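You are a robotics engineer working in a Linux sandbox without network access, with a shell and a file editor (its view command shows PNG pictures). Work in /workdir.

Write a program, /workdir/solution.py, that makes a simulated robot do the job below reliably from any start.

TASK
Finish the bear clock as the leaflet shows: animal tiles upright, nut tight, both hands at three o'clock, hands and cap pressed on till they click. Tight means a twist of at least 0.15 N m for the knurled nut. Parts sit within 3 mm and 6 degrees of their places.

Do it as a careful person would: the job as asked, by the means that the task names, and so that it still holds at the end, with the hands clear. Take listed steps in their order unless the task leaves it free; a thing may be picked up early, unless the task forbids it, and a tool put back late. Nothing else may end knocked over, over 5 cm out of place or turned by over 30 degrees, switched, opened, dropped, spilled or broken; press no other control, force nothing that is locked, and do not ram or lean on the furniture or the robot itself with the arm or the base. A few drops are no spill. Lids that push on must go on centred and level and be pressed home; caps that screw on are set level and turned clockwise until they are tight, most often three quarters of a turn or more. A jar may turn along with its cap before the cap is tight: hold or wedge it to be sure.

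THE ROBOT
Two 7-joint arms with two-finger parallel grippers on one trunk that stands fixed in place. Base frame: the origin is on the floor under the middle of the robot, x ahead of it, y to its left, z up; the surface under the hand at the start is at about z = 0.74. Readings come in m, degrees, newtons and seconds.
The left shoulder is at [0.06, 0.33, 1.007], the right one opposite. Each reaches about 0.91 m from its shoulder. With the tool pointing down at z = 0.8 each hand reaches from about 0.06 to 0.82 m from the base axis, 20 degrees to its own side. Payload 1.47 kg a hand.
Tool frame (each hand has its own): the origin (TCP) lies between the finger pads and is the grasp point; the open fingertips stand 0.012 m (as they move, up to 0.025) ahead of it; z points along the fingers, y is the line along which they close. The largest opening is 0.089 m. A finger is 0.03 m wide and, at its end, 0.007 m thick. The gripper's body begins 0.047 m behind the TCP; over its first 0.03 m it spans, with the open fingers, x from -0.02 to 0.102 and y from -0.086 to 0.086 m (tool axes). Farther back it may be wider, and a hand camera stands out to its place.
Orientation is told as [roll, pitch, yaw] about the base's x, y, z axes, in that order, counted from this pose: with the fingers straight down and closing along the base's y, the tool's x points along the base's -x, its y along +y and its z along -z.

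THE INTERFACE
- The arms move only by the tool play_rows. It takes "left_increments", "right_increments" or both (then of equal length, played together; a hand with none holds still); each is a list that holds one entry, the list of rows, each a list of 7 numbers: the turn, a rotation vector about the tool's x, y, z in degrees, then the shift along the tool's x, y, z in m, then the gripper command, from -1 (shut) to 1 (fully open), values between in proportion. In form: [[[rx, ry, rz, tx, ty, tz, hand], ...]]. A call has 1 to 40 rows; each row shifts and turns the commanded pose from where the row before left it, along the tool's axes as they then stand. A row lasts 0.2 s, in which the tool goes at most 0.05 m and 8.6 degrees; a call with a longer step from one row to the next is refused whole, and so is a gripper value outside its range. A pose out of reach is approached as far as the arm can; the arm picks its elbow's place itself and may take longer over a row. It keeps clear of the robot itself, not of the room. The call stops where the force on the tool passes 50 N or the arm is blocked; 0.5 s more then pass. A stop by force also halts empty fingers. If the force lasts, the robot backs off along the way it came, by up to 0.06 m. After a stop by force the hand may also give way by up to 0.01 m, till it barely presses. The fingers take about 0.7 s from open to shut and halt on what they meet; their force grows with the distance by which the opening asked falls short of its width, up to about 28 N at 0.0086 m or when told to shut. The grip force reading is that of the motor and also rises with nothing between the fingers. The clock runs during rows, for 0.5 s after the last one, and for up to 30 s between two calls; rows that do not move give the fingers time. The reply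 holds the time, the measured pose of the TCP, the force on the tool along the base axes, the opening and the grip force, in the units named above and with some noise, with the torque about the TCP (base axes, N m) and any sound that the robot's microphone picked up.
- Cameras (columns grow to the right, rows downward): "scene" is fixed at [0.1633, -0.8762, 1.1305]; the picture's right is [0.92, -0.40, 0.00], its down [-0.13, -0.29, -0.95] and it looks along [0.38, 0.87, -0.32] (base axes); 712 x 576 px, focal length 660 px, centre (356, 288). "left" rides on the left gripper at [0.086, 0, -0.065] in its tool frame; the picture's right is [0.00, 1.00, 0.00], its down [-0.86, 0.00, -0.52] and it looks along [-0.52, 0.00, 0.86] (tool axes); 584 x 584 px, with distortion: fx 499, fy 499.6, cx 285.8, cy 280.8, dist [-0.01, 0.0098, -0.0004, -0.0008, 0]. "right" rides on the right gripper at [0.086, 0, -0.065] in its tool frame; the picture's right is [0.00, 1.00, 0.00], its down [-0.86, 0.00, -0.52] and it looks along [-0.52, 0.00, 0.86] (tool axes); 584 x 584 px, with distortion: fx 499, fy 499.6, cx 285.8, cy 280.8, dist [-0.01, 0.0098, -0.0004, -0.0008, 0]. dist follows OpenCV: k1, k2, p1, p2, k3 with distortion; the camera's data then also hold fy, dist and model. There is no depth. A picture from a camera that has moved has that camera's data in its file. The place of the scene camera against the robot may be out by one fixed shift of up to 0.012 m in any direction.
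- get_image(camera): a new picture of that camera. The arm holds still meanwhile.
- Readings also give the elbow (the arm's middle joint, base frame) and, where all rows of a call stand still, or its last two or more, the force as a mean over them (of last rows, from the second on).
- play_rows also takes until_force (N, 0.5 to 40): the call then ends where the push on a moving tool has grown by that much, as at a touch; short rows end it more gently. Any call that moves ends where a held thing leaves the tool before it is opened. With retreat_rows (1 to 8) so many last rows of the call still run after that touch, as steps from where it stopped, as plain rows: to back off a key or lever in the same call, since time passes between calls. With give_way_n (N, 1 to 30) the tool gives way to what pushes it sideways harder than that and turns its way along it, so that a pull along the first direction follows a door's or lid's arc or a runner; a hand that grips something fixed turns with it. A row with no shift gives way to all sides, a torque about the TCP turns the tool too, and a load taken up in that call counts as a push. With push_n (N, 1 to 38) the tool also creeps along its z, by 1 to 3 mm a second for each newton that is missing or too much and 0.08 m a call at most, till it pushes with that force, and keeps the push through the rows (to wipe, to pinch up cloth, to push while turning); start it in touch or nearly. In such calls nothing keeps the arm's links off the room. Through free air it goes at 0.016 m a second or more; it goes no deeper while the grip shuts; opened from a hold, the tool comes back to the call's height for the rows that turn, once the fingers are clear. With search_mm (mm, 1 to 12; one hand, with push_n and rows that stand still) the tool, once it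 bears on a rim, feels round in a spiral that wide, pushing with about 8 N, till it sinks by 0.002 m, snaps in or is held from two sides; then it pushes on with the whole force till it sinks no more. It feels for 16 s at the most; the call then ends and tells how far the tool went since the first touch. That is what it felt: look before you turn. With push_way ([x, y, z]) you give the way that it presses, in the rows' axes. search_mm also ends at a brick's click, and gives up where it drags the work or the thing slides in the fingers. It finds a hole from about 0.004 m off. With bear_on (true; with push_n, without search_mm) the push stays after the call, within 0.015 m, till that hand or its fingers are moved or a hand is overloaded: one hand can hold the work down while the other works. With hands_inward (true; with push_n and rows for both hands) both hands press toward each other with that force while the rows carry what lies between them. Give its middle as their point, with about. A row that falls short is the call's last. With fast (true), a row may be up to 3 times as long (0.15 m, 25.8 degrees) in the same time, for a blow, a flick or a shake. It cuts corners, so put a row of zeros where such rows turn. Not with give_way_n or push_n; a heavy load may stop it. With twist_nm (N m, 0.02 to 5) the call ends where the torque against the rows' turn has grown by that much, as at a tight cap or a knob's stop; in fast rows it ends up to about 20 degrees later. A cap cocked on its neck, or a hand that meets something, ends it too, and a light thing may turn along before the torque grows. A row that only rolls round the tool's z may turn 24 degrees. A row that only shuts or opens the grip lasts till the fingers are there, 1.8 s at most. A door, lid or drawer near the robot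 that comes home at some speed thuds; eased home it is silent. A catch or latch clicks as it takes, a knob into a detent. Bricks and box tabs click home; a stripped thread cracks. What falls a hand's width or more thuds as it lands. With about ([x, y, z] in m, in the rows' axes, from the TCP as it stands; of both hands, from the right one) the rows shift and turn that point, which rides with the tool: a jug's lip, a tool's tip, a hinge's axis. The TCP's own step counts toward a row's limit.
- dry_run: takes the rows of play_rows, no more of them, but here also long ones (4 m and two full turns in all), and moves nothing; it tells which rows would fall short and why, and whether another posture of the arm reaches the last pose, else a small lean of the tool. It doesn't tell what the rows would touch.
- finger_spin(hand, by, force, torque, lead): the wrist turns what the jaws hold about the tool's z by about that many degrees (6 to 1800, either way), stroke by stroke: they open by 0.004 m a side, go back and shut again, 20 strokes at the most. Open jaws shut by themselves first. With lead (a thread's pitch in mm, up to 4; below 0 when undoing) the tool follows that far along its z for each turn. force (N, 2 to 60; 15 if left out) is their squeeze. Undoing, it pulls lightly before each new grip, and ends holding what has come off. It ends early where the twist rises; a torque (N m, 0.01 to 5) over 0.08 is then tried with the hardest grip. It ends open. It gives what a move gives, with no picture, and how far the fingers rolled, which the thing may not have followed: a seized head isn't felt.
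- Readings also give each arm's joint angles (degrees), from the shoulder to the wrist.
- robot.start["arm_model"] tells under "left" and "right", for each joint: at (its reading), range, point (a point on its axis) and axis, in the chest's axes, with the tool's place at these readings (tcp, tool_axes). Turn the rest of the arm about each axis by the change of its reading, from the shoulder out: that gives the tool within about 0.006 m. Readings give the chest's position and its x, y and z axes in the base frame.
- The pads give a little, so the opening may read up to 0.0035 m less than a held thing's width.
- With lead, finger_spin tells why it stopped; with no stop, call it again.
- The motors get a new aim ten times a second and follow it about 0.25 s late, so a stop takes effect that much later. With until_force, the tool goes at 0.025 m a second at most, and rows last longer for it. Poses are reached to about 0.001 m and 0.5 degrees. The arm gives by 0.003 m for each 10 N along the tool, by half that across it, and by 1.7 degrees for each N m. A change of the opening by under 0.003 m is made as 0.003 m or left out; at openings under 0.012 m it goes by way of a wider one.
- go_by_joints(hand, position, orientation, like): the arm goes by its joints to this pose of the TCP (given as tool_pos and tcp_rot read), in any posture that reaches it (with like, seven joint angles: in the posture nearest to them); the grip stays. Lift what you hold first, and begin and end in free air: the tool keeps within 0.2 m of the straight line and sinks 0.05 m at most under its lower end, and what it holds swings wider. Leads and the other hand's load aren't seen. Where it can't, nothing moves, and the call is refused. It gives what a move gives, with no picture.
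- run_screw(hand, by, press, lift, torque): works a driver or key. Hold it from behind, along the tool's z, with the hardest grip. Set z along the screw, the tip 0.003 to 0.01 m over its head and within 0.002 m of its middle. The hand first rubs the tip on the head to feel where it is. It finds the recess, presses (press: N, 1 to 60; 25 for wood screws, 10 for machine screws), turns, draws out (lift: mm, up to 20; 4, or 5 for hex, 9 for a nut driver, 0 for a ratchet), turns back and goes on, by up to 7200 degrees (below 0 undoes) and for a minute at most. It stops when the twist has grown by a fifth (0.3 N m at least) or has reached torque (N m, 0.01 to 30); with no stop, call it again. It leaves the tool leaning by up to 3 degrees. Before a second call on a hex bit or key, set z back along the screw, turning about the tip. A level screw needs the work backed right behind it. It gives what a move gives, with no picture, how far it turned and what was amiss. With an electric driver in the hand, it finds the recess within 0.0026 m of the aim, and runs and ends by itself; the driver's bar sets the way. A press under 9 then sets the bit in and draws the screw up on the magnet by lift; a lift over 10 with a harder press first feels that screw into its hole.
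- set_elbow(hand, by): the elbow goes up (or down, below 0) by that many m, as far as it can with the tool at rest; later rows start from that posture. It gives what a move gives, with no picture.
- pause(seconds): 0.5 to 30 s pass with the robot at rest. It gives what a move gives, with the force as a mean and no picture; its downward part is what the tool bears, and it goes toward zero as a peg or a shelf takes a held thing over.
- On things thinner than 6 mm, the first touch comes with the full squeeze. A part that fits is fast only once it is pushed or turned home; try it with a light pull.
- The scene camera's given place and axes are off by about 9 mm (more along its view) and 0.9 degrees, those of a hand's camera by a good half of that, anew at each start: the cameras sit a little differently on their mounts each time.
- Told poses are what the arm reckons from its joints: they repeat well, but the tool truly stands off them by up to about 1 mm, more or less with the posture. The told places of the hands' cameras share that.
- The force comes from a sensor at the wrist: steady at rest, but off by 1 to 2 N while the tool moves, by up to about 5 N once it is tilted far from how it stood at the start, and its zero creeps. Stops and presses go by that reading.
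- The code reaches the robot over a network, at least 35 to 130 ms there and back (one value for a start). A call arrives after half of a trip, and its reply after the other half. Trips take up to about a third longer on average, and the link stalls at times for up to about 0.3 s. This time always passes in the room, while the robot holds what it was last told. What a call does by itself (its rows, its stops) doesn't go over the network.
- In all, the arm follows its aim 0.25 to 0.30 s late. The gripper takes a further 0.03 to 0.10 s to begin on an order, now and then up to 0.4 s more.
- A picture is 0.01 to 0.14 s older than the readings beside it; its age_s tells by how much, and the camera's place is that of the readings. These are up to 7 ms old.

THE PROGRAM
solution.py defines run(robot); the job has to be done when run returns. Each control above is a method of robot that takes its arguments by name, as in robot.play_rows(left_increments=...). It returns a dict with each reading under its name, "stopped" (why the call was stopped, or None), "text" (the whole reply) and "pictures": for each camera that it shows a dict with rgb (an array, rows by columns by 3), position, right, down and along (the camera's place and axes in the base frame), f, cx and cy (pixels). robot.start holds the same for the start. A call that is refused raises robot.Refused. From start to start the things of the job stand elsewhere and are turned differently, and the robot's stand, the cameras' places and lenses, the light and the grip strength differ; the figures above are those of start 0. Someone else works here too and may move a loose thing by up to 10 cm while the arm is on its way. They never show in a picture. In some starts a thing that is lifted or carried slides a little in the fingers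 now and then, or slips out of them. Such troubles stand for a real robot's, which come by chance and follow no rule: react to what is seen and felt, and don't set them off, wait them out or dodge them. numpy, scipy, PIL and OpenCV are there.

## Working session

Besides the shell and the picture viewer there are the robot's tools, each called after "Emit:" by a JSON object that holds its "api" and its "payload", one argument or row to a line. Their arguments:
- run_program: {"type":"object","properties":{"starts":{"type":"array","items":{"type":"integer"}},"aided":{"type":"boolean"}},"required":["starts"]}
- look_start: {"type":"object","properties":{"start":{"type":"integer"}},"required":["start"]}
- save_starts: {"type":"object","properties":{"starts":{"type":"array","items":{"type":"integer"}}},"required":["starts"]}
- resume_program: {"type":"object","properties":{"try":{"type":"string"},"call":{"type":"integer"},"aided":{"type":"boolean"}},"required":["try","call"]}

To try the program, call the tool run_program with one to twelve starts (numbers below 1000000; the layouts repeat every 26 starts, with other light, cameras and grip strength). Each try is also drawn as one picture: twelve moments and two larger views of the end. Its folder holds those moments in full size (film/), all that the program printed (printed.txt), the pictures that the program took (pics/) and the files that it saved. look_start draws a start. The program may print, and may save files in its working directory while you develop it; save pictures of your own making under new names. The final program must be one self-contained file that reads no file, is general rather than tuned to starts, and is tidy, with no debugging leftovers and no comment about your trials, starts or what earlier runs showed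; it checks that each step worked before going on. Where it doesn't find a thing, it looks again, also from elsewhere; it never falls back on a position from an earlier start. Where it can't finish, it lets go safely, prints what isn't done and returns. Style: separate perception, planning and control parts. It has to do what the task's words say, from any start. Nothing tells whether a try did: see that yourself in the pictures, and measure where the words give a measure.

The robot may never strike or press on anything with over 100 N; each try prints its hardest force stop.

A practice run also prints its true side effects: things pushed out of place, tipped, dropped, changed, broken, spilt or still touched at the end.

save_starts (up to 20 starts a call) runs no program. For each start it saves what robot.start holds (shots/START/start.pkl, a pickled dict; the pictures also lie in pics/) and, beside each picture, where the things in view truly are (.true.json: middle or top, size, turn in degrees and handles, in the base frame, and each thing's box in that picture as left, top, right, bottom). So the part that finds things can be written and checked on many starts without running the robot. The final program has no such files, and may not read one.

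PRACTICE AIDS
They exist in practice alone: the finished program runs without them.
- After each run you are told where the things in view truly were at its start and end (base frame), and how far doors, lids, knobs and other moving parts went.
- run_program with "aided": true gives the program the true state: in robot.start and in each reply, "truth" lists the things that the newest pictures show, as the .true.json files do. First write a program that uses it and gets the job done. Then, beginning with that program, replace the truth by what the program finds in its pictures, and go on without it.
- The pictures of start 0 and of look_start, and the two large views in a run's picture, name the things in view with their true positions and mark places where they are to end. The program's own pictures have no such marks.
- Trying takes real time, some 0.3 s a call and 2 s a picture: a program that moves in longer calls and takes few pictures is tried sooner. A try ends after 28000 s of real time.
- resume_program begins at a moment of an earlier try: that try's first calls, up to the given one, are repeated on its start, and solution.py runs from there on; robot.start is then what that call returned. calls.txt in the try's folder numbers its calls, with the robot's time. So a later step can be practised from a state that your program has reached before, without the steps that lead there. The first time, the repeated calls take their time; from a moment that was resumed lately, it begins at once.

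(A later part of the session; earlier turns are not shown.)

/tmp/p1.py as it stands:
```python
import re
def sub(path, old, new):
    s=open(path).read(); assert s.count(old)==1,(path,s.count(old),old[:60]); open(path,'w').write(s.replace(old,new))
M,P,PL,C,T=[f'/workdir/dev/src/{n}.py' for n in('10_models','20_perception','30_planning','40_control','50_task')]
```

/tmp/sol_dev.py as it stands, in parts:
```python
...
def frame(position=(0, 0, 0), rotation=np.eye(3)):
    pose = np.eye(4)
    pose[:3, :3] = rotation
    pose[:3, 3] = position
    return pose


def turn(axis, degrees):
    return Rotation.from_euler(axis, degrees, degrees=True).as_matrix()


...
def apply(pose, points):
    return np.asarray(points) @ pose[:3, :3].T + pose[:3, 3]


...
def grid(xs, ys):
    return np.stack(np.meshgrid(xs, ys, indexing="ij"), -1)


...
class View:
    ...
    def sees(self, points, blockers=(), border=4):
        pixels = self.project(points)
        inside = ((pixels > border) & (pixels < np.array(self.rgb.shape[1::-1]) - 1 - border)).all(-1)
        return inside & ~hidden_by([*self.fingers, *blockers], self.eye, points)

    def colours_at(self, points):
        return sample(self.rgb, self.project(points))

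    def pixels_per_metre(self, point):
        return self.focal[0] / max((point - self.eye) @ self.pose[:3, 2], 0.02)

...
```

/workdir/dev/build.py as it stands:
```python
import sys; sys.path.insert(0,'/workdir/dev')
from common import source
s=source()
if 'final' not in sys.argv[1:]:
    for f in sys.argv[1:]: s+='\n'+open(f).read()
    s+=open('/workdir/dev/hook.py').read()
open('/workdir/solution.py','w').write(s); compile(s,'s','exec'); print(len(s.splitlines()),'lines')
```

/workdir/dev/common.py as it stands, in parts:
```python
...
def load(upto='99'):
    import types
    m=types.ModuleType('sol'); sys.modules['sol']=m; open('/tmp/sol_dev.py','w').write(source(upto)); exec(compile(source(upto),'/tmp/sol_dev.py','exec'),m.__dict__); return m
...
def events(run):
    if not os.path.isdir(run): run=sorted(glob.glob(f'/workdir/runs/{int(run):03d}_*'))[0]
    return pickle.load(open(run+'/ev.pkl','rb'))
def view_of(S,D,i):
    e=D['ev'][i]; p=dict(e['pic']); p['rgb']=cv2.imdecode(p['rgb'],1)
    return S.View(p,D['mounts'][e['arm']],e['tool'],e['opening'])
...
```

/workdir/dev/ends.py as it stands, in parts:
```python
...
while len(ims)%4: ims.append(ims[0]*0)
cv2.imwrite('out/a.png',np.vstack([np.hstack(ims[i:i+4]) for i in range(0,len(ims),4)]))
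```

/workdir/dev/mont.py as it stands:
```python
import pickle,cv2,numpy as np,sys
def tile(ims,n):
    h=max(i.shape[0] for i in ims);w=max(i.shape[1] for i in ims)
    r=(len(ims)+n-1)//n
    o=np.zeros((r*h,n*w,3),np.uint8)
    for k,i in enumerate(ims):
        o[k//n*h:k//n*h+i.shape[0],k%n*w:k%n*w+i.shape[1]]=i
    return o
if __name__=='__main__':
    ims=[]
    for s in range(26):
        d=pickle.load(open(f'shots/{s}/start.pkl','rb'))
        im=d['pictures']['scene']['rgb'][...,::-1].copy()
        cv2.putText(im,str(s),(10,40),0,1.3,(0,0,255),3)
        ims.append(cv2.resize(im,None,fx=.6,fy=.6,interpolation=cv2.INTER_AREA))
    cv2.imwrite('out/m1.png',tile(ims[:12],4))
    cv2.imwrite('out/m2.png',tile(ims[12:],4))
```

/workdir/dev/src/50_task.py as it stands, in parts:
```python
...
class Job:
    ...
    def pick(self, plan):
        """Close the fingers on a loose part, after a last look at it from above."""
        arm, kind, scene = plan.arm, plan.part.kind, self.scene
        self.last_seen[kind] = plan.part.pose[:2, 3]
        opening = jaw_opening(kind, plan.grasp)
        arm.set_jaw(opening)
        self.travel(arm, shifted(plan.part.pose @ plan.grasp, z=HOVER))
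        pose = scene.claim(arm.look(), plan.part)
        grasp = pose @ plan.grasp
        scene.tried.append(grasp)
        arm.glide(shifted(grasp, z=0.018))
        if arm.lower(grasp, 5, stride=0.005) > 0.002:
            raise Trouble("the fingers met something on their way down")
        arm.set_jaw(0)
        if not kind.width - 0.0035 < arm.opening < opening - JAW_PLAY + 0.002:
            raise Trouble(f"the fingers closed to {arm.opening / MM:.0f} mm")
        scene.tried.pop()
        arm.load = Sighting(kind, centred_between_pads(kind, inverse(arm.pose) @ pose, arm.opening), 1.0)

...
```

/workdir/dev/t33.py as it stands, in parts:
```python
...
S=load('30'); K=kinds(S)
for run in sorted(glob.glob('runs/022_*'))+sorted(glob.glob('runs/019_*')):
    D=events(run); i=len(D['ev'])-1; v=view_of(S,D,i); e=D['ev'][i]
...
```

```bash
cd /workdir; cat > dev/leaf.py <<'EOF'
from common import *
S=load('30'); ims=[]
for run in sorted(glob.glob('runs/025_*'))[::2]+sorted(glob.glob('runs/022_*'))[1::2]:
    D=events(run); e=D['ev'][-1]
    if e['leaflet'] is None: continue
    sheet=e['leaflet']@S.frame(rotation=S.turn('y',np.degrees(np.arctan(S.LEAFLET_SLOPE))))
    g=S.grid(np.linspace(.305,0,290),np.linspace(.21,-.21,400)); P=S.apply(sheet,np.stack([0*g[...,0],g[...,1],g[...,0]],-1))
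    best=None
    for i in range(16):
        v=view_of(S,D,i); s=v.sees(P[::10,::10]).mean()
        if best is None or s>best[0]: best=(s,v)
    im=(best[1].colours_at(P)*best[1].sees(P)[...,None])[...,::-1].astype(np.uint8).copy()
    cv2.putText(im,run[-2:],(4,20),0,.7,(0,0,255),2); ims.append(im)
while len(ims)%3: ims.append(ims[0]*0)
cv2.imwrite('out/a.png',np.vstack([np.hstack(ims[i:i+3]) for i in range(0,len(ims),3)]))
EOF
python dev/leaf.py; cat > /tmp/e5.py <<'EOF'
exec(open('/tmp/p1.py').read())
sub(T,'"the fingers met something on their way down"','"the fingers did not get down to it"')
EOF
python /tmp/e5.py
```

```text
(no output)
```

View /workdir/out/a.png

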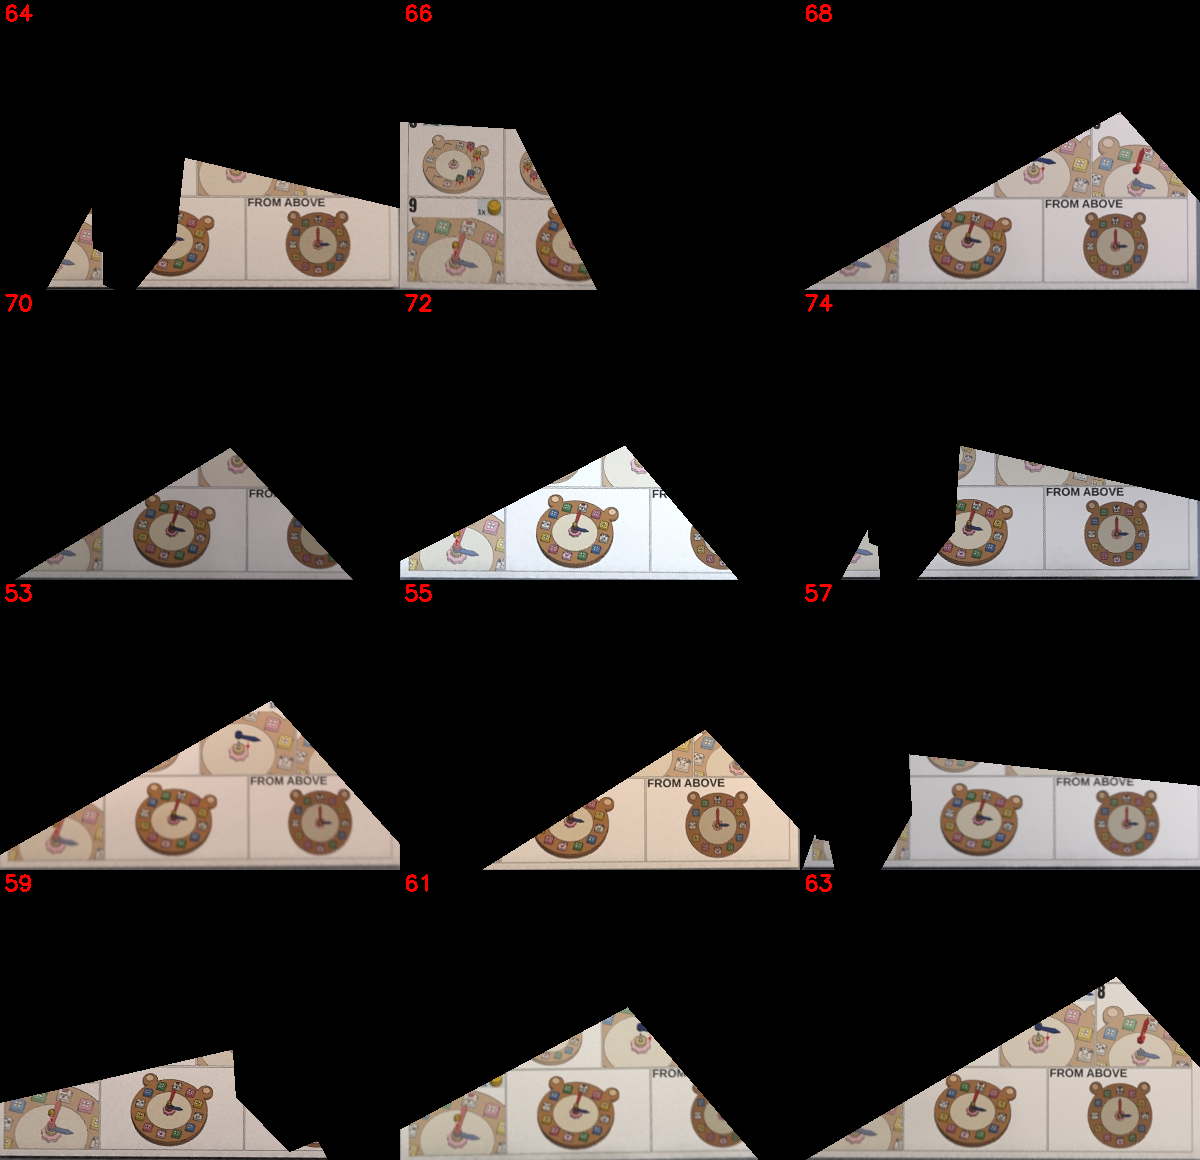

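```bash
cd /workdir; cat > dev/leaf.py <<'EOF'
from common import *
S=load('30'); ims=[]
for run in sorted(glob.glob('runs/022_*'))+sorted(glob.glob('runs/025_*')):
    D=events(run); e=D['ev'][-1]
    if e['leaflet'] is None: continue
    sheet=e['leaflet']@S.frame(rotation=S.turn('y',np.degrees(np.arctan(S.LEAFLET_SLOPE))))
    best=None
    for yc in (.027,-.117):
      g=S.grid(np.linspace(.095,0.005,200),np.linspace(yc+.05,yc-.05,222)); P=S.apply(sheet,np.stack([0*g[...,0],g[...,1],g[...,0]],-1))
      for i in range(len(D['ev'])):
        v=view_of(S,D,i); s=round(v.sees(P[::20,::20]).mean(),2)+v.pixels_per_metre(P[100,100])*2e-5
        if best is None or s>best[0]: best=(s,v,P)
    im=best[1].colours_at(best[2]); im=np.clip(im*235/np.median(im.reshape(-1,3)[:2000],0),0,255)[...,::-1].astype(np.uint8).copy()
    cv2.putText(im,run[-2:],(4,20),0,.6,(0,0,255),2); ims.append(im)
while len(ims)%6: ims.append(ims[0]*0)
cv2.imwrite('out/a.png',np.vstack([np.hstack(ims[i:i+6]) for i in range(0,len(ims),6)]))
EOF
python dev/leaf.py
```

```text
(no output)
```

View /workdir/out/a.png

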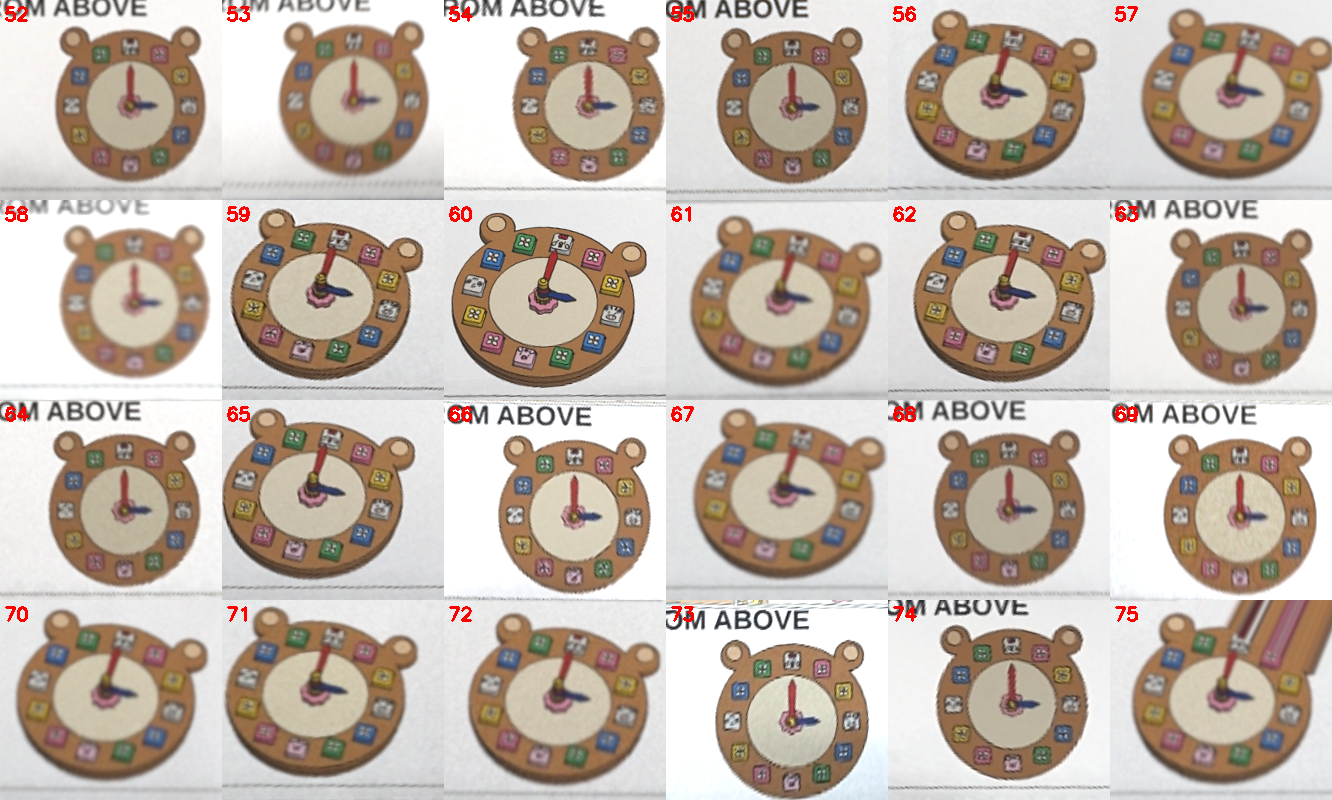

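```bash
cd /workdir; python dev/build.py final; python dev/lint.py | grep -v "unused local"; grep -n "open(\|pickle\|truth\|_log\|import" solution.py; md5sum solution.py; cp solution.py dev/final_1.py
```

```text
1927 lines
unused globals ['run']
long lines []
10:from collections import namedtuple
11:from contextlib import suppress
12:from dataclasses import dataclass, field, replace
13:from functools import lru_cache
14:from itertools import product, takewhile
16:import cv2
17:import numpy as np
18:from scipy.ndimage import gaussian_filter1d
19:from scipy.optimize import least_squares
20:from scipy.spatial.transform import Rotation
f817d70eb6976ba1a1ae1df93e25c94c  solution.py
```

Emit:
{"api": "run_program", "payload": {
  "starts": [76,77,1014,1015,1016,1017,1018,1019,1020,1021,1022,1023]
}}

```text
start 76: the program ran to its end; ended at 534 s after 277 calls; force stops 0; side effects: none; picture: runs/026_start76/film.png
truly, at the start (base frame, m): cow hour tile middle [0.388, 0.024, 0.747], turned -144.0 degrees; flower tile middle [0.433, -0.26, 0.747], turned -89.0 degrees; flower tile middle [0.514, 0.102, 0.747], turned -68.0 degrees; hen hour tile middle [0.563, -0.294, 0.747], turned 179.0 degrees; flower tile middle [0.627, 0.078, 0.747], turned -58.0 degrees; piglet hour tile middle [0.608, -0.273, 0.747], turned 177.0 degrees; flower tile middle [0.582, 0.209, 0.747], turned 152.0 degrees; flower tile middle [0.504, -0.275, 0.747], turned -15.0 degrees; panda hour tile middle [0.636, 0.154, 0.747], turned 18.0 degrees; flower tile middle [0.718, -0.301, 0.747], turned 80.0 degrees; flower tile middle [0.728, 0.116, 0.747], turned -6.0 degrees; flower tile middle [0.664, -0.301, 0.747], turned 114.0 degrees; rosette middle [0.429,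 0.239, 0.744], turned 48.0 degrees; knurled nut middle [0.507, 0.226, 0.746], turned -84.0 degrees; short clock hand middle [0.623, -0.431, 0.745], turned -95.0 degrees; long clock hand middle [0.714, -0.443, 0.745], turned 145.0 degrees
truly, at the end (base frame, m): cow hour tile middle [0.583, -0.197, 0.772], turned -90.0 degrees; flower tile middle [0.53, -0.181, 0.772], turned -90.0 degrees; flower tile middle [0.492, -0.039, 0.772], turned -90.0 degrees; hen hour tile middle [0.688, -0.092, 0.772], turned -90.0 degrees; flower tile middle [0.531, 0.0, 0.772], turned -90.0 degrees; piglet hour tile middle [0.478, -0.091, 0.772], turned -90.0 degrees; flower tile middle [0.674, -0.038, 0.772], turned 90.0 degrees; flower tile middle [0.636, -0.182, 0.772], turned 0.0 degrees; panda hour tile middle [0.584, 0.014, 0.772], turned -90.0 degrees; flower tile middle [0.674, -0.143, 0.772], turned 90.0 degrees; flower tile middle [0.636, 0.0, 0.772], turned 0.0 degrees; flower tile middle [0.492, -0.143, 0.772], turned 180.0 degrees; rosette middle [0.583, -0.092, 0.774], turned 45.0 degrees; knurled nut middle [0.583, -0.091, 0.785], turned -145.0 degrees; short clock hand middle [0.583, -0.112, 0.797], turned -90.0 degrees; long clock hand middle [0.616, -0.091, 0.808], turned -90.0 degrees
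The clock is finished.

start 77: the program ran to its end; ended at 655 s after 332 calls; force stops 0; side effects: none; picture: runs/026_start77/film.png
truly, at the start (base frame, m): cow hour tile middle [0.533, 0.205, 0.747], turned -102.0 degrees; flower tile middle [0.516, -0.077, 0.747], turned -91.0 degrees; flower tile middle [0.566, 0.307, 0.747], turned -127.0 degrees; hen hour tile middle [0.514, -0.193, 0.747], turned -81.0 degrees; flower tile middle [0.702, 0.213, 0.747], turned 121.0 degrees; piglet hour tile middle [0.619, -0.218, 0.747], turned 64.0 degrees; flower tile middle [0.626, 0.217, 0.747], turned -88.0 degrees; flower tile middle [0.657, -0.298, 0.747], turned 83.0 degrees; panda hour tile middle [0.769, 0.21, 0.747], turned -44.0 degrees; flower tile middle [0.689, -0.165, 0.747], turned 94.0 degrees; flower tile middle [0.849, 0.305, 0.747], turned 53.0 degrees; flower tile middle [0.774, -0.176, 0.747], turned 163.0 degrees; rosette middle [0.77, 0.337, 0.744], turned -79.0 degrees; knurled nut middle [0.647, 0.434, 0.746], turned -1.0 degrees; short clock hand middle [0.514, -0.266, 0.745], turned -99.0 degrees; long clock hand middle [0.763, -0.294, 0.745], turned -7.0 degrees
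truly, at the end (base frame, m): cow hour tile middle [0.683, -0.095, 0.772], turned -91.0 degrees; flower tile middle [0.63, -0.081, 0.772], turned -90.0 degrees; flower tile middle [0.592, 0.063, 0.772], turned 180.0 degrees; hen hour tile middle [0.788, 0.009, 0.772], turned -90.0 degrees; flower tile middle [0.63, 0.1, 0.772], turned 90.0 degrees; piglet hour tile middle [0.578, 0.01, 0.772], turned -91.0 degrees; flower tile middle [0.592, -0.043, 0.772], turned -90.0 degrees; flower tile middle [0.735, -0.082, 0.772], turned 90.0 degrees; panda hour tile middle [0.683, 0.114, 0.772], turned -91.0 degrees; flower tile middle [0.773, -0.043, 0.772], turned 180.0 degrees; flower tile middle [0.735, 0.101, 0.772], turned 0.0 degrees; flower tile middle [0.773, 0.062, 0.772], turned 180.0 degrees; rosette middle [0.683, 0.009, 0.774], turned -90.0 degrees; knurled nut middle [0.683, 0.01, 0.785], turned -63.0 degrees; short clock hand middle [0.683, -0.011, 0.797], turned -90.0 degrees; long clock hand middle [0.716, 0.01, 0.808], turned -89.0 degrees
pink flower tile: it has slid in the fingers
blue flower tile: it has slid in the fingers
The clock is finished.

start 1014: the program ran to its end; ended at 768 s after 365 calls; force stops 0; side effects: none; picture: runs/026_start1014/film.png
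truly, at the start (base frame, m): cow hour tile middle [0.575, 0.173, 0.747], turned -2.0 degrees; flower tile middle [0.457, -0.069, 0.747], turned -120.0 degrees; flower tile middle [0.442, 0.177, 0.747], turned -118.0 degrees; hen hour tile middle [0.509, -0.258, 0.747], turned -179.0 degrees; flower tile middle [0.508, 0.255, 0.747], turned -86.0 degrees; piglet hour tile middle [0.565, -0.209, 0.747], turned -86.0 degrees; flower tile middle [0.643, 0.35, 0.747], turned -49.0 degrees; flower tile middle [0.622, -0.205, 0.747], turned 162.0 degrees; panda hour tile middle [0.712, 0.205, 0.747], turned -118.0 degrees; flower tile middle [0.681, -0.184, 0.747], turned -75.0 degrees; flower tile middle [0.631, 0.239, 0.747], turned -101.0 degrees; flower tile middle [0.79, -0.303, 0.747], turned -151.0 degrees; rosette middle [0.409, 0.305, 0.744], turned 23.0 degrees; knurled nut middle [0.694, 0.402, 0.746], turned -102.0 degrees; short clock hand middle [0.547, -0.392, 0.745], turned 119.0 degrees; long clock hand middle [0.568, -0.333, 0.745], turned 83.0 degrees
truly, at the end (base frame, m): cow hour tile middle [0.633, -0.097, 0.772], turned -91.0 degrees; flower tile middle [0.542, 0.061, 0.772], turned -90.0 degrees; hen hour tile middle [0.738, 0.008, 0.772], turned -90.0 degrees; flower tile middle [0.581, 0.099, 0.772], turned -90.0 degrees; piglet hour tile middle [0.528, 0.008, 0.772], turned -90.0 degrees; flower tile middle [0.724, 0.061, 0.772], turned -90.0 degrees; flower tile middle [0.686, -0.083, 0.772], turned -180.0 degrees; panda hour tile middle [0.633, 0.113, 0.772], turned -90.0 degrees; flower tile middle [0.724, -0.044, 0.772], turned -90.0 degrees; flower tile middle [0.685, 0.1, 0.772], turned -90.0 degrees; flower tile middle [0.542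, -0.044, 0.772], turned -89.0 degrees; rosette middle [0.633, 0.009, 0.774], turned 0.0 degrees; knurled nut middle [0.633, 0.008, 0.785], turned -147.0 degrees; short clock hand middle [0.633, -0.013, 0.797], turned -90.0 degrees; long clock hand middle [0.666, 0.007, 0.808], turned -92.0 degrees; centre cap middle [0.633, 0.008, 0.819], turned 119.0 degrees
knurled nut: the fingers closed to 0 mm
The clock is finished.

start 1015: the program ran to its end; ended at 589 s after 297 calls; force stops 0; side effects: none; picture: runs/026_start1015/film.png
truly, at the start (base frame, m): cow hour tile middle [0.484, 0.317, 0.747], turned 32.0 degrees; flower tile middle [0.628, -0.138, 0.747], turned -176.0 degrees; flower tile middle [0.569, 0.422, 0.747], turned 0.0 degrees; hen hour tile middle [0.389, -0.123, 0.747], turned -176.0 degrees; flower tile middle [0.557, 0.323, 0.747], turned 7.0 degrees; piglet hour tile middle [0.49, -0.1, 0.747], turned 71.0 degrees; flower tile middle [0.637, 0.409, 0.747], turned -84.0 degrees; flower tile middle [0.546, -0.154, 0.747], turned -57.0 degrees; panda hour tile middle [0.647, 0.353, 0.747], turned 52.0 degrees; flower tile middle [0.703, -0.077, 0.747], turned 158.0 degrees; flower tile middle [0.735, 0.308, 0.747], turned 139.0 degrees; flower tile middle [0.684, -0.173, 0.747], turned -143.0 degrees; rosette middle [0.407, 0.416, 0.744], turned 46.0 degrees; knurled nut middle [0.49, 0.57, 0.746], turned 7.0 degrees; short clock hand middle [0.564, -0.249, 0.745], turned 50.0 degrees; long clock hand middle [0.635, -0.333, 0.745], turned -166.0 degrees
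truly, at the end (base frame, m): cow hour tile middle [0.583, 0.003, 0.772], turned -90.0 degrees; flower tile middle [0.531, 0.018, 0.772], turned 180.0 degrees; flower tile middle [0.493, 0.161, 0.772], turned 0.0 degrees; hen hour tile middle [0.688, 0.108, 0.772], turned -90.0 degrees; flower tile middle [0.531, 0.199, 0.772], turned 0.0 degrees; piglet hour tile middle [0.479, 0.109, 0.772], turned -90.0 degrees; flower tile middle [0.674, 0.16, 0.772], turned -89.0 degrees; flower tile middle [0.636, 0.017, 0.772], turned 0.0 degrees; panda hour tile middle [0.583, 0.214, 0.772], turned -90.0 degrees; flower tile middle [0.674, 0.056, 0.772], turned -180.0 degrees; flower tile middle [0.636, 0.199, 0.772], turned 90.0 degrees; flower tile middle [0.492, 0.056, 0.772], turned -90.0 degrees; rosette middle [0.583, 0.108, 0.774], turned 0.0 degrees; knurled nut middle [0.583, 0.108, 0.785], turned -55.0 degrees; short clock hand middle [0.583, 0.087, 0.797], turned -90.0 degrees; long clock hand middle [0.616, 0.109, 0.808], turned -89.0 degrees
piglet tile: it has slid in the fingers
The clock is finished.

start 1016: the program ran to its end; ended at 746 s after 351 calls; force stops 0; side effects: none; picture: runs/026_start1016/film.png
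truly, at the start (base frame, m): cow hour tile middle [0.53, 0.294, 0.747], turned 18.0 degrees; flower tile middle [0.444, -0.191, 0.747], turned 18.0 degrees; flower tile middle [0.442, 0.325, 0.747], turned 88.0 degrees; hen hour tile middle [0.566, -0.14, 0.747], turned -123.0 degrees; flower tile middle [0.73, 0.313, 0.747], turned -104.0 degrees; piglet hour tile middle [0.633, -0.119, 0.747], turned -75.0 degrees; flower tile middle [0.659, 0.253, 0.747], turned -25.0 degrees; flower tile middle [0.565, -0.219, 0.747], turned 68.0 degrees; panda hour tile middle [0.6, 0.268, 0.747], turned 132.0 degrees; flower tile middle [0.698, -0.12, 0.747], turned -117.0 degrees; flower tile middle [0.659, 0.314, 0.747], turned -100.0 degrees; flower tile middle [0.665, -0.22, 0.747], turned -122.0 degrees; rosette middle [0.641, 0.395, 0.744], turned 48.0 degrees; knurled nut middle [0.68, 0.482, 0.746], turned -145.0 degrees; short clock hand middle [0.489, -0.261, 0.745], turned -137.0 degrees; long clock hand middle [0.828, -0.256, 0.745], turned -55.0 degrees
truly, at the end (base frame, m): cow hour tile middle [0.632, -0.045, 0.772], turned -90.0 degrees; flower tile middle [0.58, -0.032, 0.772], turned 0.0 degrees; flower tile middle [0.542, 0.112, 0.772], turned 90.0 degrees; hen hour tile middle [0.738, 0.058, 0.772], turned -90.0 degrees; flower tile middle [0.58, 0.15, 0.772], turned -90.0 degrees; piglet hour tile middle [0.527, 0.059, 0.772], turned -90.0 degrees; flower tile middle [0.724, 0.112, 0.772], turned 0.0 degrees; flower tile middle [0.685, -0.032, 0.772], turned 90.0 degrees; panda hour tile middle [0.632, 0.165, 0.772], turned -90.0 degrees; flower tile middle [0.723, 0.006, 0.772], turned -90.0 degrees; flower tile middle [0.685, 0.15, 0.772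], turned -90.0 degrees; flower tile middle [0.541, 0.007, 0.772], turned -90.0 degrees; rosette middle [0.631, 0.059, 0.774], turned 0.0 degrees; knurled nut middle [0.632, 0.059, 0.785], turned 163.0 degrees; short clock hand middle [0.632, 0.038, 0.797], turned -90.0 degrees; long clock hand middle [0.665, 0.06, 0.808], turned -89.0 degrees
hen tile: it no longer lies as it did
The clock is finished.

start 1017: the program ran to its end; ended at 616 s after 310 calls; force stops 0; side effects: none; picture: runs/026_start1017/film.png
truly, at the start (base frame, m): cow hour tile middle [0.502, 0.13, 0.747], turned -157.0 degrees; flower tile middle [0.503, -0.276, 0.747], turned 141.0 degrees; flower tile middle [0.372, 0.091, 0.747], turned 180.0 degrees; hen hour tile middle [0.575, -0.352, 0.747], turned 163.0 degrees; flower tile middle [0.668, 0.137, 0.747], turned -8.0 degrees; piglet hour tile middle [0.644, -0.217, 0.747], turned -172.0 degrees; flower tile middle [0.564, 0.136, 0.747], turned -153.0 degrees; flower tile middle [0.621, -0.288, 0.747], turned -79.0 degrees; panda hour tile middle [0.728, 0.172, 0.747], turned 101.0 degrees; flower tile middle [0.804, -0.242, 0.747], turned -41.0 degrees; flower tile middle [0.762, 0.253, 0.747], turned -67.0 degrees; flower tile middle [0.709, -0.249, 0.747], turned -97.0 degrees; rosette middle [0.627, 0.398, 0.744], turned -64.0 degrees; knurled nut middle [0.579, 0.269, 0.746], turned 91.0 degrees; short clock hand middle [0.437, -0.374, 0.745], turned -61.0 degrees; long clock hand middle [0.678, -0.486, 0.745], turned 156.0 degrees
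truly, at the end (base frame, m): cow hour tile middle [0.634, -0.147, 0.772], turned -90.0 degrees; flower tile middle [0.581, -0.132, 0.772], turned 180.0 degrees; flower tile middle [0.542, 0.012, 0.772], turned -180.0 degrees; hen hour tile middle [0.738, -0.04, 0.772], turned -90.0 degrees; flower tile middle [0.581, 0.05, 0.772], turned 0.0 degrees; piglet hour tile middle [0.529, -0.041, 0.772], turned -90.0 degrees; flower tile middle [0.543, -0.093, 0.772], turned 179.0 degrees; flower tile middle [0.686, -0.132, 0.772], turned -90.0 degrees; panda hour tile middle [0.633, 0.064, 0.772], turned -90.0 degrees; flower tile middle [0.725, -0.094, 0.772], turned 0.0 degrees; flower tile middle [0.686, 0.05, 0.772], turned -91.0 degrees; flower tile middle [0.724, 0.012, 0.772], turned -90.0 degrees; rosette middle [0.633, -0.04, 0.774], turned -89.0 degrees; knurled nut middle [0.633, -0.041, 0.785], turned 43.0 degrees; short clock hand middle [0.633, -0.062, 0.797], turned -90.0 degrees; long clock hand middle [0.666, -0.04, 0.808], turned -89.0 degrees
rosette: it no longer lies as it did
The clock is finished.

start 1018: the program ran to its end; ended at 580 s after 307 calls; force stops 0; side effects: none; picture: runs/026_start1018/film.png
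truly, at the start (base frame, m): cow hour tile middle [0.494, 0.197, 0.747], turned 29.0 degrees; flower tile middle [0.468, 0.006, 0.747], turned 80.0 degrees; flower tile middle [0.564, 0.308, 0.747], turned -80.0 degrees; hen hour tile middle [0.463, -0.097, 0.747], turned 112.0 degrees; flower tile middle [0.63, 0.291, 0.747], turned 69.0 degrees; piglet hour tile middle [0.646, -0.084, 0.747], turned -80.0 degrees; flower tile middle [0.639, 0.387, 0.747], turned 86.0 degrees; flower tile middle [0.575, -0.13, 0.747], turned -14.0 degrees; panda hour tile middle [0.756, 0.332, 0.747], turned -67.0 degrees; flower tile middle [0.841, -0.117, 0.747], turned -7.0 degrees; flower tile middle [0.838, 0.463, 0.747], turned 67.0 degrees; flower tile middle [0.717, -0.128, 0.747], turned -92.0 degrees; rosette middle [0.823, 0.305, 0.744], turned -73.0 degrees; knurled nut middle [0.769, 0.386, 0.746], turned -154.0 degrees; short clock hand middle [0.531, -0.175, 0.745], turned -9.0 degrees; long clock hand middle [0.745, -0.283, 0.745], turned -161.0 degrees
truly, at the end (base frame, m): cow hour tile middle [0.683, 0.003, 0.772], turned -90.0 degrees; flower tile middle [0.631, 0.017, 0.772], turned 90.0 degrees; flower tile middle [0.593, 0.161, 0.772], turned -90.0 degrees; hen hour tile middle [0.788, 0.108, 0.772], turned -90.0 degrees; flower tile middle [0.631, 0.199, 0.772], turned 90.0 degrees; piglet hour tile middle [0.578, 0.108, 0.772], turned -90.0 degrees; flower tile middle [0.774, 0.161, 0.772], turned 90.0 degrees; flower tile middle [0.736, 0.017, 0.772], turned 0.0 degrees; panda hour tile middle [0.683, 0.214, 0.772], turned -90.0 degrees; flower tile middle [0.774, 0.056, 0.772], turned 0.0 degrees; flower tile middle [0.736, 0.199, 0.772],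 turned 0.0 degrees; flower tile middle [0.592, 0.056, 0.772], turned -91.0 degrees; rosette middle [0.684, 0.108, 0.774], turned -90.0 degrees; knurled nut middle [0.683, 0.108, 0.785], turned 155.0 degrees; short clock hand middle [0.683, 0.087, 0.797], turned -90.0 degrees; long clock hand middle [0.716, 0.11, 0.808], turned -87.0 degrees
long hand: it slipped out of the fingers
The clock is finished.

start 1019: the program ran to its end; ended at 760 s after 387 calls; force stops 0; side effects: none; picture: runs/026_start1019/film.png
truly, at the start (base frame, m): cow hour tile middle [0.482, 0.125, 0.747], turned -81.0 degrees; flower tile middle [0.463, -0.132, 0.747], turned -150.0 degrees; flower tile middle [0.547, 0.227, 0.747], turned -159.0 degrees; hen hour tile middle [0.499, -0.256, 0.747], turned 22.0 degrees; flower tile middle [0.748, 0.253, 0.747], turned 132.0 degrees; piglet hour tile middle [0.75, -0.159, 0.747], turned -35.0 degrees; flower tile middle [0.655, 0.288, 0.747], turned -13.0 degrees; flower tile middle [0.618, -0.122, 0.747], turned 120.0 degrees; panda hour tile middle [0.812, 0.229, 0.747], turned -127.0 degrees; flower tile middle [0.702, -0.214, 0.747], turned 152.0 degrees; flower tile middle [0.736, 0.352, 0.747], turned -165.0 degrees; flower tile middle [0.843, -0.236, 0.747], turned 74.0 degrees; rosette middle [0.432, 0.42, 0.744], turned -176.0 degrees; knurled nut middle [0.682, 0.417, 0.746], turned -43.0 degrees; short clock hand middle [0.708, -0.348, 0.745], turned 114.0 degrees; long clock hand middle [0.848, -0.313, 0.745], turned 144.0 degrees
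truly, at the end (base frame, m): cow hour tile middle [0.683, -0.046, 0.772], turned -90.0 degrees; flower tile middle [0.63, -0.032, 0.772], turned -180.0 degrees; flower tile middle [0.592, 0.112, 0.772], turned -180.0 degrees; hen hour tile middle [0.788, 0.059, 0.772], turned -90.0 degrees; flower tile middle [0.63, 0.15, 0.772], turned 90.0 degrees; piglet hour tile middle [0.578, 0.059, 0.772], turned -90.0 degrees; flower tile middle [0.592, 0.006, 0.772], turned 0.0 degrees; flower tile middle [0.734, -0.032, 0.772], turned 90.0 degrees; panda hour tile middle [0.683, 0.164, 0.772], turned -90.0 degrees; flower tile middle [0.774, 0.006, 0.772], turned 180.0 degrees; flower tile middle [0.736, 0.15, 0.772], turned -180.0 degrees; flower tile middle [0.773, 0.112, 0.772], turned 90.0 degrees; rosette middle [0.683, 0.058, 0.774], turned 135.0 degrees; knurled nut middle [0.683, 0.059, 0.785], turned -82.0 degrees; short clock hand middle [0.683, 0.038, 0.797], turned -89.0 degrees; long clock hand middle [0.716, 0.058, 0.808], turned -91.0 degrees
cow tile: the fingers closed to 0 mm
long hand: it does not sit in its place
The clock is finished.

start 1020: the program ran to its end; ended at 668 s after 315 calls; force stops 0; side effects: none; picture: runs/026_start1020/film.png
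truly, at the start (base frame, m): cow hour tile middle [0.503, 0.215, 0.747], turned 5.0 degrees; flower tile middle [0.657, -0.063, 0.747], turned 121.0 degrees; flower tile middle [0.597, 0.421, 0.747], turned 88.0 degrees; hen hour tile middle [0.548, -0.103, 0.747], turned 148.0 degrees; flower tile middle [0.668, 0.295, 0.747], turned 28.0 degrees; piglet hour tile middle [0.715, -0.084, 0.747], turned -147.0 degrees; flower tile middle [0.57, 0.345, 0.747], turned 35.0 degrees; flower tile middle [0.585, -0.18, 0.747], turned -50.0 degrees; panda hour tile middle [0.802, 0.298, 0.747], turned -66.0 degrees; flower tile middle [0.802, -0.112, 0.747], turned -40.0 degrees; flower tile middle [0.741, 0.309, 0.747], turned -81.0 degrees; flower tile middle [0.641, -0.149, 0.747], turned -102.0 degrees; rosette middle [0.679, 0.379, 0.744], turned 120.0 degrees; knurled nut middle [0.652, 0.523, 0.746], turned 166.0 degrees; short clock hand middle [0.635, -0.245, 0.745], turned 99.0 degrees; long clock hand middle [0.719, -0.165, 0.745], turned -12.0 degrees
truly, at the end (base frame, m): cow hour tile middle [0.682, 0.003, 0.772], turned -90.0 degrees; flower tile middle [0.63, 0.018, 0.772], turned 90.0 degrees; flower tile middle [0.592, 0.161, 0.772], turned 90.0 degrees; hen hour tile middle [0.787, 0.108, 0.772], turned -90.0 degrees; flower tile middle [0.63, 0.199, 0.772], turned 0.0 degrees; piglet hour tile middle [0.578, 0.109, 0.772], turned -90.0 degrees; flower tile middle [0.773, 0.161, 0.772], turned 90.0 degrees; flower tile middle [0.734, 0.017, 0.772], turned 0.0 degrees; panda hour tile middle [0.683, 0.213, 0.772], turned -90.0 degrees; flower tile middle [0.773, 0.056, 0.772], turned -90.0 degrees; flower tile middle [0.735, 0.2, 0.772], turned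 -90.0 degrees; flower tile middle [0.592, 0.056, 0.772], turned -91.0 degrees; rosette middle [0.682, 0.108, 0.774], turned 90.0 degrees; knurled nut middle [0.682, 0.109, 0.785], turned 98.0 degrees; short clock hand middle [0.682, 0.088, 0.797], turned -90.0 degrees; long clock hand middle [0.715, 0.109, 0.808], turned -90.0 degrees
The clock is finished.

start 1021: the program ran to its end; ended at 1595 s after 890 calls; force stops 0; side effects: none; picture: runs/026_start1021/film.png
truly, at the start (base frame, m): cow hour tile middle [0.512, 0.069, 0.747], turned -120.0 degrees; flower tile middle [0.512, -0.163, 0.747], turned -171.0 degrees; flower tile middle [0.575, 0.24, 0.747], turned -27.0 degrees; hen hour tile middle [0.531, -0.258, 0.747], turned -86.0 degrees; flower tile middle [0.653, 0.136, 0.747], turned -63.0 degrees; piglet hour tile middle [0.659, -0.212, 0.747], turned -65.0 degrees; flower tile middle [0.559, 0.166, 0.747], turned -111.0 degrees; flower tile middle [0.682, -0.308, 0.747], turned -55.0 degrees; panda hour tile middle [0.735, 0.132, 0.747], turned -118.0 degrees; flower tile middle [0.738, -0.229, 0.747], turned 60.0 degrees; flower tile middle [0.839, 0.21, 0.747], turned -165.0 degrees; flower tile middle [0.794, -0.245, 0.747], turned -28.0 degrees; rosette middle [0.586, 0.409, 0.744], turned -136.0 degrees; knurled nut middle [0.727, 0.406, 0.746], turned 24.0 degrees; short clock hand middle [0.475, -0.43, 0.745], turned -69.0 degrees; long clock hand middle [0.622, -0.401, 0.745], turned 133.0 degrees
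truly, at the end (base frame, m): cow hour tile middle [0.683, -0.147, 0.772], turned -90.0 degrees; flower tile middle [0.63, -0.133, 0.772], turned -180.0 degrees; flower tile middle [0.592, 0.011, 0.772], turned -90.0 degrees; hen hour tile middle [0.789, -0.042, 0.772], turned -90.0 degrees; flower tile middle [0.631, 0.048, 0.772], turned -90.0 degrees; piglet hour tile middle [0.578, -0.042, 0.772], turned -90.0 degrees; flower tile middle [0.593, -0.095, 0.772], turned -90.0 degrees; flower tile middle [0.736, -0.132, 0.772], turned 0.0 degrees; panda hour tile middle [0.683, 0.063, 0.772], turned -90.0 degrees; flower tile middle [0.775, -0.094, 0.772], turned 90.0 degrees; flower tile middle [0.736, 0.049, 0.772], turned -180.0 degrees; flower tile middle [0.774, 0.011, 0.772], turned 0.0 degrees; rosette middle [0.683, -0.041, 0.774], turned 180.0 degrees; knurled nut middle [0.683, -0.042, 0.785], turned -56.0 degrees; short clock hand middle [0.683, -0.063, 0.797], turned -90.0 degrees; long clock hand middle [0.714, -0.052, 0.808], turned -108.0 degrees
long hand: it does not sit in its place
long hand: it does not sit in its place
long hand: it does not sit in its place
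long hand: it does not sit in its place
long hand: it does not sit in its place
long hand: it does not sit in its place
long hand: it does not sit in its place
long hand: it does not sit in its place
long hand: it does not sit in its place
long hand: it does not sit in its place
long hand: it does not sit in its place
long hand: it does not sit in its place
long hand: it does not sit in its place
long hand: it does not sit in its place
long hand: it does not sit in its place
long hand: it does not sit in its place
long hand: it does not sit in its place
long hand: it does not sit in its place
long hand: it does not sit in its place
long hand: it does not sit in its place
Not done: long hand, cap

start 1022: the program ran to its end; ended at 823 s after 423 calls; force stops 0; side effects: none; picture: runs/026_start1022/film.png
truly, at the start (base frame, m): cow hour tile middle [0.617, 0.229, 0.747], turned 36.0 degrees; flower tile middle [0.512, -0.056, 0.747], turned -139.0 degrees; flower tile middle [0.469, 0.285, 0.747], turned -106.0 degrees; hen hour tile middle [0.658, -0.252, 0.747], turned -16.0 degrees; flower tile middle [0.713, 0.236, 0.747], turned 2.0 degrees; piglet hour tile middle [0.576, -0.14, 0.747], turned -96.0 degrees; flower tile middle [0.667, 0.33, 0.747], turned -116.0 degrees; flower tile middle [0.69, -0.191, 0.747], turned -96.0 degrees; panda hour tile middle [0.73, 0.294, 0.747], turned -147.0 degrees; flower tile middle [0.764, -0.175, 0.747], turned 180.0 degrees; flower tile middle [0.84, 0.364, 0.747], turned -161.0 degrees; flower tile middle [0.913, -0.227, 0.747], turned 78.0 degrees; rosette middle [0.698, 0.464, 0.744], turned -33.0 degrees; knurled nut middle [0.783, 0.278, 0.746], turned -153.0 degrees; short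 clock hand middle [0.705, -0.385, 0.745], turned -3.0 degrees; long clock hand middle [0.739, -0.273, 0.745], turned -149.0 degrees
truly, at the end (base frame, m): cow hour tile middle [0.682, -0.046, 0.772], turned -90.0 degrees; flower tile middle [0.629, -0.031, 0.772], turned 180.0 degrees; flower tile middle [0.592, 0.112, 0.772], turned -90.0 degrees; hen hour tile middle [0.787, 0.059, 0.772], turned -90.0 degrees; flower tile middle [0.63, 0.151, 0.772], turned 0.0 degrees; piglet hour tile middle [0.577, 0.06, 0.772], turned -90.0 degrees; flower tile middle [0.591, 0.007, 0.772], turned 180.0 degrees; flower tile middle [0.734, -0.032, 0.772], turned -90.0 degrees; panda hour tile middle [0.682, 0.164, 0.772], turned -90.0 degrees; flower tile middle [0.773, 0.007, 0.772], turned -180.0 degrees; flower tile middle [0.735, 0.15, 0.772], turned 180.0 degrees; flower tile middle [0.773, 0.112, 0.772], turned 90.0 degrees; rosette middle [0.682, 0.059, 0.774], turned -90.0 degrees; knurled nut middle [0.682, 0.059, 0.785], turned -174.0 degrees; short clock hand middle [0.682, 0.038, 0.797], turned -90.0 degrees; long clock hand middle [0.715, 0.059, 0.808], turned -90.0 degrees
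panda tile: it has slid in the fingers
panda tile: it has slid in the fingers
The clock is finished.

start 1023: the program ran to its end; ended at 691 s after 354 calls; force stops 0; side effects: none; picture: runs/026_start1023/film.png
truly, at the start (base frame, m): cow hour tile middle [0.549, 0.156, 0.747], turned 105.0 degrees; flower tile middle [0.469, -0.22, 0.747], turned -103.0 degrees; flower tile middle [0.411, 0.179, 0.747], turned 43.0 degrees; hen hour tile middle [0.565, -0.278, 0.747], turned 29.0 degrees; flower tile middle [0.637, 0.131, 0.747], turned -86.0 degrees; piglet hour tile middle [0.57, -0.223, 0.747], turned -28.0 degrees; flower tile middle [0.463, 0.094, 0.747], turned -173.0 degrees; flower tile middle [0.638, -0.26, 0.747], turned -111.0 degrees; panda hour tile middle [0.658, 0.195, 0.747], turned 104.0 degrees; flower tile middle [0.743, -0.253, 0.747], turned -26.0 degrees; flower tile middle [0.686, 0.136, 0.747], turned -22.0 degrees; flower tile middle [0.727, -0.308, 0.747], turned -125.0 degrees; rosette middle [0.6, 0.275, 0.744], turned -63.0 degrees; knurled nut middle [0.58, 0.351, 0.746], turned -13.0 degrees; short clock hand middle [0.616, -0.408, 0.745], turned -147.0 degrees; long clock hand middle [0.722, -0.383, 0.745], turned -48.0 degrees
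truly, at the end (base frame, m): cow hour tile middle [0.634, -0.147, 0.772], turned -90.0 degrees; flower tile middle [0.581, -0.132, 0.772], turned -90.0 degrees; flower tile middle [0.543, 0.011, 0.772], turned 0.0 degrees; hen hour tile middle [0.739, -0.041, 0.772], turned -90.0 degrees; flower tile middle [0.581, 0.05, 0.772], turned -90.0 degrees; piglet hour tile middle [0.529, -0.041, 0.772], turned -90.0 degrees; flower tile middle [0.543, -0.093, 0.772], turned 180.0 degrees; flower tile middle [0.686, -0.132, 0.772], turned -90.0 degrees; panda hour tile middle [0.633, 0.064, 0.772], turned -90.0 degrees; flower tile middle [0.724, -0.094, 0.772], turned 0.0 degrees; flower tile middle [0.686, 0.05, 0.772], turned 0.0 degrees; flower tile middle [0.724, 0.011, 0.772], turned -90.0 degrees; rosette middle [0.633, -0.041, 0.774], turned -90.0 degrees; knurled nut middle [0.633, -0.041, 0.785], turned -84.0 degrees; short clock hand middle [0.633, -0.062, 0.797], turned -90.0 degrees; long clock hand middle [0.666, -0.041, 0.808], turned -90.0 degrees
knurled nut: the fingers closed to 0 mm
panda tile: it has slid in the fingers
cow tile: it has slid in the fingers
The clock is finished.
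```

```bash
cd /workdir; d=runs/026_start1021; ls $d/pics | wc -l; ls $d/pics | grep png | sed -n '70,100p' | tr '\n' ' '; echo; awk 'NR>=330 && NR<=420' $d/calls.txt | awk '{printf "%s:%s:%s ", $1,$2,substr($4,1,4)}'; echo; python dev/build.py
```

```text
560
249_right.png 255_right.png 257_right.png 262_right.png 267_right.png 270_left.png 276_left.png 280_left.png 285_left.png 287_left.png 292_left.png 296_left.png 300_left.png 305_left.png 309_left.png 314_left.png 316_left.png 321_left.png 326_left.png 328_left.png 334_left.png 339_left.png 342_right.png 347_right.png 351_right.png 356_right.png 359_right.png 365_right.png 370_right.png 380_right.png 382_right.png 
330:732.4:play 331:733.7:play 332:733.8:get_ 333:735.1:play 334:736.4:play 335:738.2:play 336:739.9:play 337:740.8:play 338:742.5:play 339:743.4:play 340:744.7:play 341:745.8:play 342:745.9:get_ 343:748.0:go_b 344:748.1:get_ 345:750.2:play 346:751.6:play 347:752.7:play 348:758.1:play 349:758.3:get_ 350:759.4:play 351:762.4:play 352:763.5:play 353:764.8:play 354:764.9:get_ 355:766.2:play 356:767.5:play 357:769.1:play 358:770.8:play 359:771.7:play 360:772.8:play 361:773.9:play 362:774.0:get_ 363:775.5:play 364:777.0:go_b 365:777.2:get_ 366:779.9:go_b 367:780.0:get_ 368:781.5:play 369:784.0:go_b 370:784.1:get_ 371:785.5:go_b 372:785.6:get_ 373:788.9:go_b 374:789.0:get_ 375:796.0:go_b 376:796.1:get_ 377:798.5:go_b 378:798.7:get_ 379:801.2:go_b 380:801.3:get_ 381:808.7:play 382:811.6:go_b 383:811.7:get_ 384:813.0:play 385:814.5:play 386:815.6:play 387:817.1:play 388:818.4:play 389:819.5:play 390:820.8:play 391:820.9:get_ 392:822.4:play 393:823.9:go_b 394:824.1:get_ 395:826.8:go_b 396:826.9:get_ 397:828.5:play 398:830.9:go_b 399:831.0:get_ 400:832.4:go_b 401:832.5:get_ 402:837.6:go_b 403:837.7:get_ 404:840.2:go_b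 405:840.3:get_ 406:842.8:go_b 407:843.0:get_ 408:850.8:play 409:853.7:go_b 410:853.8:get_ 411:855.1:play 412:856.6:play 413:857.6:play 414:859.1:play 415:860.1:play 416:861.2:play 417:862.5:play 418:862.6:get_ 419:864.1:play 420:865.6:go_b 
2031 lines
```

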